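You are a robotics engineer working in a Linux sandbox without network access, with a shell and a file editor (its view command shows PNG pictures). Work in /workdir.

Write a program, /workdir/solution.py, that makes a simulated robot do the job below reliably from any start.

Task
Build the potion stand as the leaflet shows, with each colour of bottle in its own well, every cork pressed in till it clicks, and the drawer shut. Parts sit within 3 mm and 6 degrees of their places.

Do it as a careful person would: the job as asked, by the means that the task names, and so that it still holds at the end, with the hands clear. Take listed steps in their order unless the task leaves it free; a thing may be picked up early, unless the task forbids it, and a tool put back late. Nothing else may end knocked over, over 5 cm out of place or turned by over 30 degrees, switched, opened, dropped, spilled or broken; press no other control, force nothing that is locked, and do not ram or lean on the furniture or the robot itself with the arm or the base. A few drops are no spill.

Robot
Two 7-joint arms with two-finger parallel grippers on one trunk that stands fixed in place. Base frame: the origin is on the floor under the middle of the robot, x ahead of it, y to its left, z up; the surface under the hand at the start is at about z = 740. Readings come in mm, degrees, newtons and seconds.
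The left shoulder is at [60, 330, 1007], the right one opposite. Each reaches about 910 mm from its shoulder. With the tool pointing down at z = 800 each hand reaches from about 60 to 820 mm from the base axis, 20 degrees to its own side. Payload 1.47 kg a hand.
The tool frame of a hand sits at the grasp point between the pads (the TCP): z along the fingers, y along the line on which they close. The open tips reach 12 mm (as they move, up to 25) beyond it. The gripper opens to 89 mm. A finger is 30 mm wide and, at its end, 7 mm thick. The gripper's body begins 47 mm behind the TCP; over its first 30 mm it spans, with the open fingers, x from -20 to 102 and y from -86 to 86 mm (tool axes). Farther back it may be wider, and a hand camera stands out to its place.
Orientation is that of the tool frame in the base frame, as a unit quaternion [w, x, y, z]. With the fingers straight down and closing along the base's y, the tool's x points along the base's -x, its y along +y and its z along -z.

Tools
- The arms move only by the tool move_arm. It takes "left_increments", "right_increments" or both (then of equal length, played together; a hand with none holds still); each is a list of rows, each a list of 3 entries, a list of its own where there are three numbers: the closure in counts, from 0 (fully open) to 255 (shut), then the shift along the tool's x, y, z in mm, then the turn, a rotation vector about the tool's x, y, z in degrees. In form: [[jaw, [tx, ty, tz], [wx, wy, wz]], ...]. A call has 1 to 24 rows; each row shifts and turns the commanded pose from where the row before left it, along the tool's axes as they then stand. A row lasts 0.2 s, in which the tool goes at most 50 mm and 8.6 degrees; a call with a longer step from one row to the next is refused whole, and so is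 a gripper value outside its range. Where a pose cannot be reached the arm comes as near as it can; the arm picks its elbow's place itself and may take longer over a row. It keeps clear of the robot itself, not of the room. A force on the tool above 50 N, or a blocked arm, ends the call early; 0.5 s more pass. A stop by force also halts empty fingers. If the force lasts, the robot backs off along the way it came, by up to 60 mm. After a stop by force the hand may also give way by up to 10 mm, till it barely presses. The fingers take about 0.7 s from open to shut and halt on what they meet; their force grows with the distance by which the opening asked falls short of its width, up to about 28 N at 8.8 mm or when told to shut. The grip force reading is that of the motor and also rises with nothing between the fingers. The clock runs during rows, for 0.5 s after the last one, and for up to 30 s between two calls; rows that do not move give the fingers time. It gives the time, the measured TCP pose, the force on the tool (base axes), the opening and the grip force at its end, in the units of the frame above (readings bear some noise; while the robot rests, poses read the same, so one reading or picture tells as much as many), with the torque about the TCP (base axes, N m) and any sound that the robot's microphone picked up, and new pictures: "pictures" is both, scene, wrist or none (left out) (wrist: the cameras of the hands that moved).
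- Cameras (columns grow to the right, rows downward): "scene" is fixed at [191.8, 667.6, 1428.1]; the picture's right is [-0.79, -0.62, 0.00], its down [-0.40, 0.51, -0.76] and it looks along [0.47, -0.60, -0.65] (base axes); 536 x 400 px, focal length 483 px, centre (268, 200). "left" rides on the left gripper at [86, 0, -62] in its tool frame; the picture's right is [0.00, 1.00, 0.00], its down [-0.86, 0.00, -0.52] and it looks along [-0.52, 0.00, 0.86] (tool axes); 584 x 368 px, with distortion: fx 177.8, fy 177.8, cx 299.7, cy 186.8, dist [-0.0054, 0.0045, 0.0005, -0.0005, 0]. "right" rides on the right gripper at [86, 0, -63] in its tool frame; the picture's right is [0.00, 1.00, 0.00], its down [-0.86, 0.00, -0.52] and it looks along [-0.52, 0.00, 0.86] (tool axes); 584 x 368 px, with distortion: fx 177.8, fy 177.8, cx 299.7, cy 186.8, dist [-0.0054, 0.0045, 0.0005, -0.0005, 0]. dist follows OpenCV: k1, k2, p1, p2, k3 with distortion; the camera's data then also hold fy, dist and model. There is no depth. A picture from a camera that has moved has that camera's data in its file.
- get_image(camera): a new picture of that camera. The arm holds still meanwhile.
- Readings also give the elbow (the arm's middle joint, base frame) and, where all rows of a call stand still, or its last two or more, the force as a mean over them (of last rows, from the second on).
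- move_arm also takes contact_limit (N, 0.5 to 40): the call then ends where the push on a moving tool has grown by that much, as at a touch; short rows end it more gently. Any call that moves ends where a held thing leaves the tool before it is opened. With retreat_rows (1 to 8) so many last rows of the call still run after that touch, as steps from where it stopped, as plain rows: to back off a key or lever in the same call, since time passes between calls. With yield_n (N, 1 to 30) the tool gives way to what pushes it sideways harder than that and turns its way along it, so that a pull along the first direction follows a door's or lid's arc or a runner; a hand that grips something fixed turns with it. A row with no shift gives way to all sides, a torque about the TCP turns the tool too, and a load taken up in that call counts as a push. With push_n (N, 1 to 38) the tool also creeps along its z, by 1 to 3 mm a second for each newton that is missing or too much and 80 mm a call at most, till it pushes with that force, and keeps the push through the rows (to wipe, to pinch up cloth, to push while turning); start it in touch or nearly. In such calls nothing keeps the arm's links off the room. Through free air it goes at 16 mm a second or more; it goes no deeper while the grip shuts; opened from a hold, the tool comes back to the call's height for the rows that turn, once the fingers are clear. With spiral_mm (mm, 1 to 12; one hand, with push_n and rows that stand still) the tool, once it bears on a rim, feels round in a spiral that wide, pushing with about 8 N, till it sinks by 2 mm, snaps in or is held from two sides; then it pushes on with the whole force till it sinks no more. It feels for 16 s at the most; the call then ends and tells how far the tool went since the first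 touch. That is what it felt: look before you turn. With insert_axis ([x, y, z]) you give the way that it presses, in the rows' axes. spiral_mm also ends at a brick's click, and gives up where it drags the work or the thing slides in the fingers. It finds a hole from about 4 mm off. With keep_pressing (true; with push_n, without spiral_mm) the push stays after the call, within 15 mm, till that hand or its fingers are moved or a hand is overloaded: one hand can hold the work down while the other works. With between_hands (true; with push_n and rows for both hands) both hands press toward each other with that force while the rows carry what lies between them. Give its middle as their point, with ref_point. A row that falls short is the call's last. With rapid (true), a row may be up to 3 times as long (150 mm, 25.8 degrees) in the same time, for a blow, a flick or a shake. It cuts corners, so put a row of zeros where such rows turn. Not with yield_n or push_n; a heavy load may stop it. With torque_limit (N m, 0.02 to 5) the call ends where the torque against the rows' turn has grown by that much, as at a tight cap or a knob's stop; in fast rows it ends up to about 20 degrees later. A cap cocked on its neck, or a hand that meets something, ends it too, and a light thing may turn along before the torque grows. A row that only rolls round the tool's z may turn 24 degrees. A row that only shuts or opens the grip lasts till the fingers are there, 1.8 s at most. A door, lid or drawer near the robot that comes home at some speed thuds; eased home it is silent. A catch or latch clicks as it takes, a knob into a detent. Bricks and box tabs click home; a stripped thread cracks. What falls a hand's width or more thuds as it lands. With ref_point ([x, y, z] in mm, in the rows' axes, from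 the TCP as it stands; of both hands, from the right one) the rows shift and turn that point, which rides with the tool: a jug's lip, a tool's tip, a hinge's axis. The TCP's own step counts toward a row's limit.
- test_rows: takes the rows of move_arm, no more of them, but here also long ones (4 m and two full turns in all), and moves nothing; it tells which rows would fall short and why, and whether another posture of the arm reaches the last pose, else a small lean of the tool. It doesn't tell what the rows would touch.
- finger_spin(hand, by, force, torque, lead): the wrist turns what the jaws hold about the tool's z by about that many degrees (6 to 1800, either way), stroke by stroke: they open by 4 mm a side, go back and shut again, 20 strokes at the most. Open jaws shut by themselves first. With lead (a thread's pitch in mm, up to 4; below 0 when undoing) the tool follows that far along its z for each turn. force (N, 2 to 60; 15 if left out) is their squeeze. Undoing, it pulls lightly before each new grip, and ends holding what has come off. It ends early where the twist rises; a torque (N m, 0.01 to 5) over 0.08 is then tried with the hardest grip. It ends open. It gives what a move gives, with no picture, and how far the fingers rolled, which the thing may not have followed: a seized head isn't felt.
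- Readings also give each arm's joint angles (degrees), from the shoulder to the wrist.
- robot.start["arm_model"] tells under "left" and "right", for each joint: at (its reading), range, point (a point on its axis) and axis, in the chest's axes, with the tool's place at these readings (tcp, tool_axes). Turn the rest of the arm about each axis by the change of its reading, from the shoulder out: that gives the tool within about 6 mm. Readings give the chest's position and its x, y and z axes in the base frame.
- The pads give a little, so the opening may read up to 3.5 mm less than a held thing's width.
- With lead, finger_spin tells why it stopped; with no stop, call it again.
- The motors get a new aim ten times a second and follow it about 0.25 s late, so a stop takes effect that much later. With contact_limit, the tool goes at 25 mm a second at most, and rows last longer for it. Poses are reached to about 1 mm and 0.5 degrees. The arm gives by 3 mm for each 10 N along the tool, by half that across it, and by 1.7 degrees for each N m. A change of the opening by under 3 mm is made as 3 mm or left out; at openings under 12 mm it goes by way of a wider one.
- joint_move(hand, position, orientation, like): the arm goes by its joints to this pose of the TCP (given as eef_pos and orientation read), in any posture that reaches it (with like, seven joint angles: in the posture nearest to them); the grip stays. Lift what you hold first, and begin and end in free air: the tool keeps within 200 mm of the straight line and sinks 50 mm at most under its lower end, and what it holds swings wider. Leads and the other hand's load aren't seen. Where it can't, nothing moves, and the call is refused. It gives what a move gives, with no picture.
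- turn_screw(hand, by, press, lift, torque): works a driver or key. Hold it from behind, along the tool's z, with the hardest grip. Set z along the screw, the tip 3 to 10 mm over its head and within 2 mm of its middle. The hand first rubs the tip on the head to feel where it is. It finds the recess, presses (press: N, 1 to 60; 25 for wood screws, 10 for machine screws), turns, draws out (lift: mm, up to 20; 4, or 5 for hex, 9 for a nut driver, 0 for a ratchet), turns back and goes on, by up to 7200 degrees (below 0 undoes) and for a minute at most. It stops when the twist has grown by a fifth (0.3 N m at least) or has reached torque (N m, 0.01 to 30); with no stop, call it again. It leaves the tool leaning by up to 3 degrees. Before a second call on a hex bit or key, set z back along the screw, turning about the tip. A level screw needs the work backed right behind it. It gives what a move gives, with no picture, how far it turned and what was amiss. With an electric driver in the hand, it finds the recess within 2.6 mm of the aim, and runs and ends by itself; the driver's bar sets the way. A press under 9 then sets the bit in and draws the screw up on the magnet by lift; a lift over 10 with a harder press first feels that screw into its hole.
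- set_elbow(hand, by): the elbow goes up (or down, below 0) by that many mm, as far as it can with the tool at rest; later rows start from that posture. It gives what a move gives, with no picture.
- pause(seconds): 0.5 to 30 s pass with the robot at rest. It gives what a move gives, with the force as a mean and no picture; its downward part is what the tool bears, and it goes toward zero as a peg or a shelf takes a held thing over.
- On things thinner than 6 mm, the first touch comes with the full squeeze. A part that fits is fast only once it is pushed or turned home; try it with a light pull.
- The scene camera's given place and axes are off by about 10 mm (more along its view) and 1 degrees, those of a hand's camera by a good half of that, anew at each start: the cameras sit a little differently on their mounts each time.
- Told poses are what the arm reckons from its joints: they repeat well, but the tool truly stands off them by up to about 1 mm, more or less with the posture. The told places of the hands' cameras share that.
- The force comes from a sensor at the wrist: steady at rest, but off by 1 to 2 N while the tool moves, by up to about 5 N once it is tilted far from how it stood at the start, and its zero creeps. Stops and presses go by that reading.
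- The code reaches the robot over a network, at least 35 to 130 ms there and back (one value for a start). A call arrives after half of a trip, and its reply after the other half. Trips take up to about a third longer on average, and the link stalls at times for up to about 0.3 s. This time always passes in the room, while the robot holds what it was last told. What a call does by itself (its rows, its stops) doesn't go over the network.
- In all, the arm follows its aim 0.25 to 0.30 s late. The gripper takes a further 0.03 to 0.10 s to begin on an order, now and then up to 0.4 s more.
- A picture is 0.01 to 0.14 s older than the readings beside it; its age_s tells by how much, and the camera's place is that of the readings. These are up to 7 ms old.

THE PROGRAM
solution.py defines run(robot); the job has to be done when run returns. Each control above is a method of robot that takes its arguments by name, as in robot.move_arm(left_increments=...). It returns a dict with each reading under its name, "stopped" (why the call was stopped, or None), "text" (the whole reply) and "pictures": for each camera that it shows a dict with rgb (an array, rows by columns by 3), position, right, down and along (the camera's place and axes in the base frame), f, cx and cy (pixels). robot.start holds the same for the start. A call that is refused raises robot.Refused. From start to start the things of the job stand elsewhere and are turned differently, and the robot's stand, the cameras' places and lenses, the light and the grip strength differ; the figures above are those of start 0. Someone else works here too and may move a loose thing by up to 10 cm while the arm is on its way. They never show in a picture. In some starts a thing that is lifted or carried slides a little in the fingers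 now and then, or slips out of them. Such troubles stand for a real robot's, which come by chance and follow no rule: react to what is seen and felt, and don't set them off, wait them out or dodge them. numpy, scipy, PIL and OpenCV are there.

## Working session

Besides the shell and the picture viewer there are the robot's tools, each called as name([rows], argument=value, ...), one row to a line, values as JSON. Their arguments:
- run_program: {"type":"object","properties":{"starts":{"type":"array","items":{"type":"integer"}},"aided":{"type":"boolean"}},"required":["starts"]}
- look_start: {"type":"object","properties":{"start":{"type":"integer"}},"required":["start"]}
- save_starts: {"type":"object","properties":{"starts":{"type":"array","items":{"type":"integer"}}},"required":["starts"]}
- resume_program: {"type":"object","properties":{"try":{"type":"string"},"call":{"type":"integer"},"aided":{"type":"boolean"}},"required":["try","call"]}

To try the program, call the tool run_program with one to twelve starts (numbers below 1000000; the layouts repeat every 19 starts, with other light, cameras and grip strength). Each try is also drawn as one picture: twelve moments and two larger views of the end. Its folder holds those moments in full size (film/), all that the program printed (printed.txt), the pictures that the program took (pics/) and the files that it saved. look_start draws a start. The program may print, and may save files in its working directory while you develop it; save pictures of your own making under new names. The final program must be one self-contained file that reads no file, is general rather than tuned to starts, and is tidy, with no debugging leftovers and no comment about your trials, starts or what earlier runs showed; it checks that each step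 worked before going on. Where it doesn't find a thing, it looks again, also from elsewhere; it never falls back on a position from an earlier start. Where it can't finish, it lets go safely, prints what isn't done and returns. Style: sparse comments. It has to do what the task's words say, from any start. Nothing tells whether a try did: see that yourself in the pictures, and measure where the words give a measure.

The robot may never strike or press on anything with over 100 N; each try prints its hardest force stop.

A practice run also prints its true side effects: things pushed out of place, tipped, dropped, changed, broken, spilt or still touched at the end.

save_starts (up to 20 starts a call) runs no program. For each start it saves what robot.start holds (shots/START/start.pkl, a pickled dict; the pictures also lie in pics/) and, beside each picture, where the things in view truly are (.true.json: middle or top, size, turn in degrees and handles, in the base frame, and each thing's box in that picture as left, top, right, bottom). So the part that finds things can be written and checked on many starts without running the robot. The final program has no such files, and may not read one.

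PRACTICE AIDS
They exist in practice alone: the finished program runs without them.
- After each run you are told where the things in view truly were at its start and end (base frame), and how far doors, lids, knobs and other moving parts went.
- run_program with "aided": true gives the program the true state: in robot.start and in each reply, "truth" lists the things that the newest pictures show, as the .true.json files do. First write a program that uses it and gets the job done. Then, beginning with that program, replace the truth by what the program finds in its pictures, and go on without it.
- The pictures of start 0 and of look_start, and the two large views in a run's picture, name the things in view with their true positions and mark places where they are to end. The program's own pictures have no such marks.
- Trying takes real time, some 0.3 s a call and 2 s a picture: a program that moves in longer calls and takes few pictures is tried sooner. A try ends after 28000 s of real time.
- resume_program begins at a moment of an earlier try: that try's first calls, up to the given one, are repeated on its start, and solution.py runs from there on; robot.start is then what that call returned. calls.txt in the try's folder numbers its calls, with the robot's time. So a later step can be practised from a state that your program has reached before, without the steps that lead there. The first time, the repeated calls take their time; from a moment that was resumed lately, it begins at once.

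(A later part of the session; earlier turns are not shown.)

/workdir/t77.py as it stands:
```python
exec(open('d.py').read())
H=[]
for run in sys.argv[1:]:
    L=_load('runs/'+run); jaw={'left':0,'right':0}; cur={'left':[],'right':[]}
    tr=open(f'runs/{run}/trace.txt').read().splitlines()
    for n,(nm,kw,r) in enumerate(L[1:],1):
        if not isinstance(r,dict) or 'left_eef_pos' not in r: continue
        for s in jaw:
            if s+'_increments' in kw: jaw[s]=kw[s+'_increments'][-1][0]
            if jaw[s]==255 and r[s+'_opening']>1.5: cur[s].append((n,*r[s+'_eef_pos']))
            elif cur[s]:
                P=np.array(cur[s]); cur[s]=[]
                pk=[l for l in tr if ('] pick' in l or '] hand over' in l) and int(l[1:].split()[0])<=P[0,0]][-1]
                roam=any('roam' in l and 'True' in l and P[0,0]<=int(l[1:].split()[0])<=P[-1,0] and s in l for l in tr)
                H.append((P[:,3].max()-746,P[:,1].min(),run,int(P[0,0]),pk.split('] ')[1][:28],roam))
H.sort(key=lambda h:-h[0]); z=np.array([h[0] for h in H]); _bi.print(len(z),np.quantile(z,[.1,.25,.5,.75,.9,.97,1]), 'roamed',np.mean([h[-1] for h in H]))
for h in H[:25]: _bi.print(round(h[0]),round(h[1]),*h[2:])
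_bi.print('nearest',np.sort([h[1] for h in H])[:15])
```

run_program(starts=[70,71,72,73,74,75,76,77])

```text
start 70: the program ran to its end; ended at 1292 s after 907 calls; force stops 0; side effects: none; picture: runs/033_start70/film.png
truly, at the start (base frame, mm): potion stand base middle [490.0, -7.0, 757.0], turned -90.0 degrees; stepped side middle [520.0, 128.0, 830.0], turned 0.0 degrees; stepped side middle [520.0, -142.0, 830.0], turned 0.0 degrees; three-well shelf middle [345.0, -267.0, 760.0], turned -90.0 degrees; two-well shelf middle [420.0, -267.0, 760.0], turned -90.0 degrees; potions sign middle [570.0, -262.0, 766.0], turned -90.0 degrees; herb drawer middle [495.0, -262.0, 762.0], turned -90.0 degrees; potion bottle middle [466.0, 213.0, 769.0], turned -132.0 degrees; potion bottle middle [265.0, 113.0, 752.0], turned 91.0 degrees; potion bottle middle [491.0, 337.0, 769.0], turned -17.0 degrees; potion bottle middle [627.0, 258.0, 769.0], turned -75.0 degrees; potion bottle middle [410.0, 205.0, 769.0], turned 45.0 degrees; cork middle [580.0, 212.0, 753.0], turned 14.0 degrees; cork middle [628.0, 370.0, 748.0], turned 151.0 degrees; cork middle [260.0, 149.0, 747.0], turned -18.0 degrees; cork middle [366.0, 339.0, 753.0], turned 19.0 degrees
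truly, at the end (base frame, mm): potion stand base middle [493.0, -7.0, 757.0], turned -90.0 degrees; stepped side middle [493.0, 56.0, 836.0], turned 0.0 degrees; stepped side middle [493.0, -68.0, 836.0], turned 0.0 degrees; three-well shelf middle [465.0, -6.0, 799.0], turned -90.0 degrees; two-well shelf middle [507.0, -7.0, 839.0], turned -90.0 degrees; potions sign middle [535.0, -7.0, 917.0], turned -90.0 degrees; herb drawer middle [459.0, -6.0, 776.0], turned -90.0 degrees; potion bottle middle [466.0, 30.0, 821.0], turned 130.0 degrees; potion bottle middle [466.0, -6.0, 821.0], turned -74.0 degrees; potion bottle middle [466.0, -42.0, 821.0], turned -70.0 degrees; potion bottle middle [508.0, 14.0, 861.0], turned -32.0 degrees; potion bottle middle [508.0, -27.0, 861.0], turned -111.0 degrees; cork middle [466.0, 30.0, 847.0], turned -149.0 degrees; cork middle [508.0, -27.0, 887.0], turned 5.0 degrees; cork middle [466.0, -42.0, 847.0], turned 21.0 degrees; cork middle [466.0, -6.0, 847.0], turned -178.0 degrees
[833 1186s] the cork of the blue bottle isn't where it was
[907 1292s] The potion stand is built.
[907 1292s] real time 1406.31 cpu 144.04

start 71: the program ran to its end; ended at 1279 s after 898 calls; force stops 0; side effects: none; picture: runs/033_start71/film.png
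truly, at the start (base frame, mm): potion stand base middle [601.0, 87.0, 757.0], turned -88.0 degrees; stepped side middle [627.0, 223.0, 830.0], turned 2.0 degrees; stepped side middle [635.0, -47.0, 830.0], turned 2.0 degrees; three-well shelf middle [464.0, -177.0, 760.0], turned -88.0 degrees; two-well shelf middle [539.0, -175.0, 760.0], turned -88.0 degrees; potions sign middle [689.0, -165.0, 766.0], turned -88.0 degrees; herb drawer middle [774.0, -177.0, 762.0], turned -14.0 degrees; potion bottle middle [527.0, 211.0, 769.0], turned -136.0 degrees; potion bottle middle [366.0, 356.0, 751.0], turned -85.0 degrees; potion bottle middle [665.0, 389.0, 769.0], turned -106.0 degrees; potion bottle middle [604.0, 341.0, 769.0], turned 59.0 degrees; potion bottle middle [691.0, 283.0, 769.0], turned 78.0 degrees; cork middle [464.0, 414.0, 753.0], turned -12.0 degrees; cork middle [672.0, 346.0, 753.0], turned -151.0 degrees; cork middle [555.0, 421.0, 753.0], turned 10.0 degrees; cork middle [640.0, 247.0, 753.0], turned 8.0 degrees
truly, at the end (base frame, mm): potion stand base middle [603.0, 87.0, 757.0], turned -88.0 degrees; stepped side middle [602.0, 149.0, 836.0], turned 2.0 degrees; stepped side middle [606.0, 25.0, 836.0], turned 2.0 degrees; three-well shelf middle [576.0, 85.0, 799.0], turned -88.0 degrees; two-well shelf middle [618.0, 87.0, 839.0], turned -88.0 degrees; potions sign middle [646.0, 88.0, 917.0], turned -88.0 degrees; herb drawer middle [569.0, 86.0, 776.0], turned -88.0 degrees; potion bottle middle [576.0, 121.0, 821.0], turned -70.0 degrees; potion bottle middle [577.0, 85.0, 821.0], turned 70.0 degrees; potion bottle middle [578.0, 49.0, 821.0], turned -22.0 degrees; potion bottle middle [618.0, 107.0, 861.0], turned 103.0 degrees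; potion bottle middle [619.0, 67.0, 861.0], turned 143.0 degrees; cork middle [618.0, 107.0, 887.0], turned -140.0 degrees; cork middle [576.0, 121.0, 847.0], turned -147.0 degrees; cork middle [577.0, 85.0, 847.0], turned -147.0 degrees; cork middle [578.0, 49.0, 847.0], turned -148.0 degrees
[898 1279s] The potion stand is built.
[898 1279s] real time 1397.21 cpu 140.23

start 72: the program ran to its end; ended at 1165 s after 852 calls; force stops 0; side effects: none; picture: runs/033_start72/film.png
truly, at the start (base frame, mm): potion stand base middle [561.0, 39.0, 757.0], turned -90.0 degrees; stepped side middle [591.0, 174.0, 830.0], turned 0.0 degrees; stepped side middle [590.0, -96.0, 830.0], turned 0.0 degrees; three-well shelf middle [415.0, -221.0, 760.0], turned -90.0 degrees; two-well shelf middle [490.0, -221.0, 760.0], turned -90.0 degrees; potions sign middle [640.0, -216.0, 766.0], turned -90.0 degrees; herb drawer middle [567.0, -267.0, 762.0], turned -91.0 degrees; potion bottle middle [507.0, 357.0, 769.0], turned 61.0 degrees; potion bottle middle [654.0, 229.0, 769.0], turned 71.0 degrees; potion bottle middle [496.0, 189.0, 769.0], turned 172.0 degrees; potion bottle middle [410.0, 417.0, 763.0], turned -80.0 degrees; potion bottle middle [516.0, 292.0, 769.0], turned -15.0 degrees; cork middle [335.0, 197.0, 747.0], turned 93.0 degrees; cork middle [477.0, 417.0, 747.0], turned -21.0 degrees; cork middle [317.0, 80.0, 747.0], turned -135.0 degrees; cork middle [365.0, 304.0, 753.0], turned 70.0 degrees
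truly, at the end (base frame, mm): potion stand base middle [562.0, 39.0, 757.0], turned -90.0 degrees; stepped side middle [562.0, 100.0, 836.0], turned 0.0 degrees; stepped side middle [562.0, -24.0, 836.0], turned 0.0 degrees; three-well shelf middle [535.0, 38.0, 799.0], turned -90.0 degrees; two-well shelf middle [577.0, 38.0, 839.0], turned -90.0 degrees; potions sign middle [605.0, 38.0, 917.0], turned -90.0 degrees; herb drawer middle [528.0, 38.0, 776.0], turned -90.0 degrees; potion bottle middle [535.0, 74.0, 821.0], turned 102.0 degrees; potion bottle middle [535.0, 38.0, 821.0], turned 102.0 degrees; potion bottle middle [535.0, 3.0, 821.0], turned -49.0 degrees; potion bottle middle [577.0, 58.0, 861.0], turned 77.0 degrees; potion bottle middle [577.0, 18.0, 861.0], turned 87.0 degrees; cork middle [577.0, 18.0, 887.0], turned -157.0 degrees; cork middle [535.0, 74.0, 847.0], turned 87.0 degrees; cork middle [577.0, 58.0, 887.0], turned -163.0 degrees; cork middle [535.0, 3.0, 847.0], turned -143.0 degrees
[852 1165s] The potion stand is built.
[852 1165s] real time 1292.42 cpu 139.06

start 73: the program ran to its end; ended at 1219 s after 861 calls; force stops 0; side effects: none; picture: runs/033_start73/film.png
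truly, at the start (base frame, mm): potion stand base middle [537.0, -118.0, 757.0], turned -91.0 degrees; stepped side middle [569.0, 17.0, 830.0], turned -1.0 degrees; stepped side middle [565.0, -253.0, 830.0], turned -1.0 degrees; three-well shelf middle [389.0, -376.0, 760.0], turned -91.0 degrees; two-well shelf middle [464.0, -377.0, 760.0], turned -91.0 degrees; potions sign middle [614.0, -374.0, 766.0], turned -91.0 degrees; herb drawer middle [546.0, -418.0, 762.0], turned 104.0 degrees; potion bottle middle [455.0, 49.0, 769.0], turned -14.0 degrees; potion bottle middle [309.0, 95.0, 751.0], turned 90.0 degrees; potion bottle middle [490.0, 230.0, 769.0], turned -69.0 degrees; potion bottle middle [398.0, 280.0, 751.0], turned 4.0 degrees; potion bottle middle [603.0, 150.0, 769.0], turned 175.0 degrees; cork middle [498.0, 134.0, 753.0], turned 109.0 degrees; cork middle [348.0, 118.0, 753.0], turned 59.0 degrees; cork middle [426.0, 211.0, 753.0], turned 35.0 degrees; cork middle [439.0, 11.0, 753.0], turned 88.0 degrees
truly, at the end (base frame, mm): potion stand base middle [539.0, -118.0, 757.0], turned -91.0 degrees; stepped side middle [540.0, -55.0, 836.0], turned -1.0 degrees; stepped side middle [538.0, -179.0, 836.0], turned -1.0 degrees; three-well shelf middle [512.0, -117.0, 799.0], turned -91.0 degrees; two-well shelf middle [554.0, -118.0, 839.0], turned -91.0 degrees; potions sign middle [582.0, -118.0, 917.0], turned -91.0 degrees; herb drawer middle [505.0, -117.0, 776.0], turned -91.0 degrees; potion bottle middle [513.0, -80.0, 821.0], turned -37.0 degrees; potion bottle middle [512.0, -116.0, 821.0], turned -105.0 degrees; potion bottle middle [512.0, -153.0, 821.0], turned 66.0 degrees; potion bottle middle [554.0, -97.0, 861.0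], turned -161.0 degrees; potion bottle middle [554.0, -138.0, 861.0], turned 170.0 degrees; cork middle [513.0, -80.0, 847.0], turned 42.0 degrees; cork middle [554.0, -97.0, 887.0], turned 166.0 degrees; cork middle [554.0, -138.0, 887.0], turned 22.0 degrees; cork middle [512.0, -153.0, 847.0], turned 156.0 degrees
[717 1006s] the cork of the red bottle isn't where it was
[861 1219s] The potion stand is built.
[861 1219s] real time 1295.08 cpu 133.05

start 74: the program ran to its end; ended at 1210 s after 837 calls; force stops 0; side effects: none; picture: runs/033_start74/film.png
truly, at the start (base frame, mm): potion stand base middle [588.0, 52.0, 757.0], turned -90.0 degrees; stepped side middle [619.0, 187.0, 830.0], turned 0.0 degrees; stepped side middle [617.0, -83.0, 830.0], turned 0.0 degrees; three-well shelf middle [441.0, -207.0, 760.0], turned -90.0 degrees; two-well shelf middle [516.0, -207.0, 760.0], turned -90.0 degrees; potions sign middle [666.0, -203.0, 766.0], turned -90.0 degrees; herb drawer middle [591.0, -203.0, 762.0], turned -90.0 degrees; potion bottle middle [533.0, 206.0, 769.0], turned 103.0 degrees; potion bottle middle [555.0, 384.0, 769.0], turned 32.0 degrees; potion bottle middle [708.0, 300.0, 769.0], turned 32.0 degrees; potion bottle middle [360.0, 396.0, 751.0], turned 99.0 degrees; potion bottle middle [350.0, 263.0, 751.0], turned 90.0 degrees; cork middle [498.0, 163.0, 753.0], turned 100.0 degrees; cork middle [668.0, 280.0, 753.0], turned 78.0 degrees; cork middle [654.0, 340.0, 753.0], turned -135.0 degrees; cork middle [404.0, 168.0, 753.0], turned -148.0 degrees
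truly, at the end (base frame, mm): potion stand base middle [590.0, 51.0, 757.0], turned -90.0 degrees; stepped side middle [590.0, 113.0, 836.0], turned 0.0 degrees; stepped side middle [589.0, -11.0, 836.0], turned 0.0 degrees; three-well shelf middle [562.0, 51.0, 799.0], turned -90.0 degrees; two-well shelf middle [604.0, 51.0, 839.0], turned -91.0 degrees; potions sign middle [633.0, 51.0, 917.0], turned -90.0 degrees; herb drawer middle [556.0, 51.0, 776.0], turned -90.0 degrees; potion bottle middle [563.0, 87.0, 821.0], turned -173.0 degrees; potion bottle middle [562.0, 50.0, 821.0], turned -33.0 degrees; potion bottle middle [562.0, 15.0, 821.0], turned 51.0 degrees; potion bottle middle [605.0, 71.0, 861.0], turned -158.0 degrees; potion bottle middle [604.0, 30.0, 861.0], turned -158.0 degrees; cork middle [562.0, 15.0, 847.0], turned -151.0 degrees; cork middle [562.0, 50.0, 847.0], turned -148.0 degrees; cork middle [563.0, 87.0, 847.0], turned 110.0 degrees; cork middle [605.0, 71.0, 887.0], turned -148.0 degrees
[423 624s] the green bottle isn't where it was
[837 1210s] The potion stand is built.
[837 1210s] real time 1366.39 cpu 133.13

start 75: the program ran to its end; ended at 1263 s after 893 calls; force stops 0; side effects: none; picture: runs/033_start75/film.png
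truly, at the start (base frame, mm): potion stand base middle [509.0, -87.0, 757.0], turned -88.0 degrees; stepped side middle [534.0, 49.0, 830.0], turned 2.0 degrees; stepped side middle [545.0, -220.0, 830.0], turned 2.0 degrees; three-well shelf middle [375.0, -352.0, 760.0], turned -88.0 degrees; two-well shelf middle [450.0, -349.0, 760.0], turned -88.0 degrees; potions sign middle [599.0, -338.0, 766.0], turned -88.0 degrees; herb drawer middle [529.0, -402.0, 762.0], turned -87.0 degrees; potion bottle middle [519.0, 233.0, 769.0], turned 72.0 degrees; potion bottle middle [337.0, 115.0, 769.0], turned 161.0 degrees; potion bottle middle [323.0, 244.0, 769.0], turned -64.0 degrees; potion bottle middle [410.0, 67.0, 769.0], turned -168.0 degrees; potion bottle middle [458.0, 188.0, 769.0], turned -126.0 degrees; cork middle [382.0, 162.0, 753.0], turned 84.0 degrees; cork middle [547.0, 110.0, 753.0], turned 110.0 degrees; cork middle [315.0, 174.0, 753.0], turned 1.0 degrees; cork middle [509.0, 195.0, 753.0], turned 46.0 degrees
truly, at the end (base frame, mm): potion stand base middle [512.0, -86.0, 757.0], turned -88.0 degrees; stepped side middle [510.0, -24.0, 836.0], turned 2.0 degrees; stepped side middle [515.0, -148.0, 836.0], turned 2.0 degrees; three-well shelf middle [485.0, -87.0, 799.0], turned -88.0 degrees; two-well shelf middle [527.0, -85.0, 839.0], turned -88.0 degrees; potions sign middle [555.0, -84.0, 917.0], turned -88.0 degrees; herb drawer middle [478.0, -87.0, 776.0], turned -88.0 degrees; potion bottle middle [484.0, -50.0, 821.0], turned -9.0 degrees; potion bottle middle [485.0, -87.0, 821.0], turned 142.0 degrees; potion bottle middle [487.0, -123.0, 821.0], turned -148.0 degrees; potion bottle middle [526.0, -65.0, 861.0], turned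 -78.0 degrees; potion bottle middle [528.0, -105.0, 861.0], turned -165.0 degrees; cork middle [528.0, -105.0, 887.0], turned 167.0 degrees; cork middle [486.0, -123.0, 847.0], turned 147.0 degrees; cork middle [484.0, -50.0, 847.0], turned 153.0 degrees; cork middle [526.0, -65.0, 887.0], turned 125.0 degrees
[363 520s] the yellow bottle isn't where it was
[893 1263s] The potion stand is built.
[893 1263s] real time 1387.39 cpu 138.76

start 76: the program ran to its end; ended at 1294 s after 907 calls; force stops 0; side effects: none; picture: runs/033_start76/film.png
truly, at the start (base frame, mm): potion stand base middle [675.0, 23.0, 757.0], turned -87.0 degrees; stepped side middle [698.0, 159.0, 830.0], turned 3.0 degrees; stepped side middle [711.0, -110.0, 830.0], turned 3.0 degrees; three-well shelf middle [542.0, -244.0, 760.0], turned -87.0 degrees; two-well shelf middle [617.0, -240.0, 760.0], turned -87.0 degrees; potions sign middle [767.0, -228.0, 766.0], turned -87.0 degrees; herb drawer middle [520.0, -57.0, 762.0], turned 59.0 degrees; potion bottle middle [580.0, 221.0, 769.0], turned 6.0 degrees; potion bottle middle [767.0, 275.0, 769.0], turned -134.0 degrees; potion bottle middle [639.0, 241.0, 769.0], turned -83.0 degrees; potion bottle middle [428.0, 313.0, 751.0], turned 98.0 degrees; potion bottle middle [500.0, 190.0, 769.0], turned 74.0 degrees; cork middle [738.0, 208.0, 753.0], turned 105.0 degrees; cork middle [611.0, 398.0, 747.0], turned 108.0 degrees; cork middle [700.0, 394.0, 748.0], turned 38.0 degrees; cork middle [467.0, 356.0, 753.0], turned -101.0 degrees
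truly, at the end (base frame, mm): potion stand base middle [677.0, 23.0, 757.0], turned -87.0 degrees; stepped side middle [674.0, 85.0, 836.0], turned 3.0 degrees; three-well shelf middle [650.0, 22.0, 799.0], turned -87.0 degrees; two-well shelf middle [692.0, 24.0, 839.0], turned -87.0 degrees; potions sign middle [720.0, 25.0, 917.0], turned -87.0 degrees; herb drawer middle [643.0, 21.0, 776.0], turned -87.0 degrees; potion bottle middle [649.0, 58.0, 821.0], turned -50.0 degrees; potion bottle middle [650.0, 21.0, 821.0], turned -124.0 degrees; potion bottle middle [652.0, -14.0, 821.0], turned 22.0 degrees; potion bottle middle [691.0, 44.0, 861.0], turned -146.0 degrees; potion bottle middle [692.0, 4.0, 861.0], turned 57.0 degrees; cork middle [649.0, 58.0, 847.0], turned 103.0 degrees; cork middle [652.0, -14.0, 847.0], turned 48.0 degrees; cork middle [650.0, 21.0, 847.0], turned -166.0 degrees; cork middle [691.0, 44.0, 887.0], turned 156.0 degrees; cork middle [692.0, 4.0, 887.0], turned -122.0 degrees
[492 704s] the red bottle isn't where it was
[907 1294s] The potion stand is built.
[907 1294s] real time 1404.49 cpu 147.65

start 77: the program ran to its end; ended at 1263 s after 887 calls; force stops 0; side effects: none; picture: runs/033_start77/film.png
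truly, at the start (base frame, mm): potion stand base middle [578.0, -104.0, 757.0], turned -88.0 degrees; stepped side middle [603.0, 32.0, 830.0], turned 2.0 degrees; stepped side middle [612.0, -238.0, 830.0], turned 2.0 degrees; three-well shelf middle [442.0, -369.0, 760.0], turned -88.0 degrees; two-well shelf middle [517.0, -366.0, 760.0], turned -88.0 degrees; potions sign middle [667.0, -356.0, 766.0], turned -88.0 degrees; herb drawer middle [592.0, -358.0, 762.0], turned -88.0 degrees; potion bottle middle [643.0, 208.0, 769.0], turned 179.0 degrees; potion bottle middle [538.0, 78.0, 769.0], turned -100.0 degrees; potion bottle middle [375.0, 215.0, 769.0], turned 54.0 degrees; potion bottle middle [550.0, 239.0, 769.0], turned 75.0 degrees; potion bottle middle [389.0, 54.0, 769.0], turned -112.0 degrees; cork middle [448.0, 163.0, 753.0], turned 129.0 degrees; cork middle [479.0, 3.0, 753.0], turned -4.0 degrees; cork middle [354.0, 263.0, 747.0], turned -66.0 degrees; cork middle [501.0, 136.0, 753.0], turned 77.0 degrees
truly, at the end (base frame, mm): potion stand base middle [580.0, -103.0, 757.0], turned -88.0 degrees; stepped side middle [578.0, -41.0, 836.0], turned 2.0 degrees; stepped side middle [583.0, -165.0, 836.0], turned 2.0 degrees; three-well shelf middle [553.0, -104.0, 799.0], turned -88.0 degrees; two-well shelf middle [595.0, -102.0, 839.0], turned -88.0 degrees; potions sign middle [623.0, -101.0, 917.0], turned -88.0 degrees; herb drawer middle [546.0, -104.0, 776.0], turned -88.0 degrees; potion bottle middle [552.0, -68.0, 821.0], turned -160.0 degrees; potion bottle middle [554.0, -104.0, 821.0], turned -140.0 degrees; potion bottle middle [555.0, -140.0, 821.0], turned -2.0 degrees; potion bottle middle [595.0, -82.0, 861.0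], turned 158.0 degrees; potion bottle middle [596.0, -122.0, 861.0], turned 125.0 degrees; cork middle [555.0, -140.0, 847.0], turned 167.0 degrees; cork middle [553.0, -104.0, 847.0], turned -178.0 degrees; cork middle [595.0, -82.0, 887.0], turned 144.0 degrees; cork middle [552.0, -68.0, 847.0], turned 111.0 degrees
[627 882s] the cork of the pink bottle lies otherwise than was thought
[887 1263s] The potion stand is built.
[887 1263s] real time 1352.24 cpu 143.75
```

```bash
cd /workdir; cat /tmp/m1.txt /tmp/m2.txt; cat t75.py; python t77.py 033 2>&1 | tail -20
```

```text
100 L5 79s calls 558 short 0 ev 6 {'set down': 2} ok  
101 L6 142s calls 636 short 0 ev 8 {'set down': 3, 'drag': 2} ok  
102 L7 177s calls 544 short 0 ev 6 {'set down': 2} ok  
103 L8 73s calls 570 short 0 ev 4 {'set down': 1, 'hand over': 1} ok  
104 L9 73s calls 552 short 0 ev 1 {'set down': 2, 'hand over': 1} ok  
105 L10 110s calls 519 short 0 ev 3 {'set down': 2} ok ['the cork of the blue bottle has shifted too far in the fingers'] 
106 L11 53s calls 556 short 0 ev 4 {'hand over': 1} ok  
107 L12 73s calls 515 short 0 ev 5 {'hand over': 1} ok  
108 L13 128s calls 597 short 0 ev 6 {'hand over': 3} ok  
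109 L14 195s calls 620 short 0 ev 9 {'set down': 2, 'drag': 1, 'hand over': 2} ok  
110 L15 66s calls 527 short 0 ev 3 {} ok  
111 L16 118s calls 630 short 0 ev 12 {'set down': 2, 'drag': 3, 'hand over': 1} ok  
import re,glob,numpy as np,collections
np.set_printoptions(precision=1,suppress=True,linewidth=200)
D=collections.defaultdict(list); T=[]
for f in sorted(glob.glob('runs/03[02]_*/trace.txt')+glob.glob('runs/029_*/trace.txt')):
    name=None; last=None; lastshort=None
    for l in open(f):
        m=re.search(r'\] pick (.*) [lr] tilt',l)
        if m: name=m.group(1); name='cork' if 'cork' in name else name.split()[-1]
        if '] peck' in l:
            a=[np.array(x.split(),float) for x in re.findall(r'\[([-\d\. e+]+)\]',l)]; last=(a[0][2],a[1][2],'True' in l)
        if '] short' in l and last: D[name].append(last+(float(re.findall(r'\[([-\d\. e+]+)\]',l)[0].split()[0]),)); 
        if '] touch' in l and last:
            T.append((last[0],float(re.findall(r'\[([-\d\. e+]+)\]',l)[0].split()[2])))
for k,v in D.items():
    v=np.array(v,float); print(k,len(v),'level',np.quantile(v[:,0],[0,.05,.5,.95,1]),'force',np.quantile(v[:,1],[0,.05,.25,.5,.95,1]),'stopped',v[:,2].mean().round(2),'short',np.quantile(v[:,3],[0,.05,.5,.95,1]))
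T=np.array(T); print('touch',np.quantile(T[:,1],[0,.05,.25,.5,.75,.95,1]))
Traceback (most recent call last):
  File "/workdir/t77.py", line 4, in <module>
    L=_load('runs/'+run); jaw={'left':0,'right':0}; cur={'left':[],'right':[]}
  File "harness.py", line 14, in _load
    with open(path + '/log.pkl', 'rb') as f:
         ~~~~^^^^^^^^^^^^^^^^^^^^^^^^^
FileNotFoundError: [Errno 2] No such file or directory: 'runs/033/log.pkl'
```

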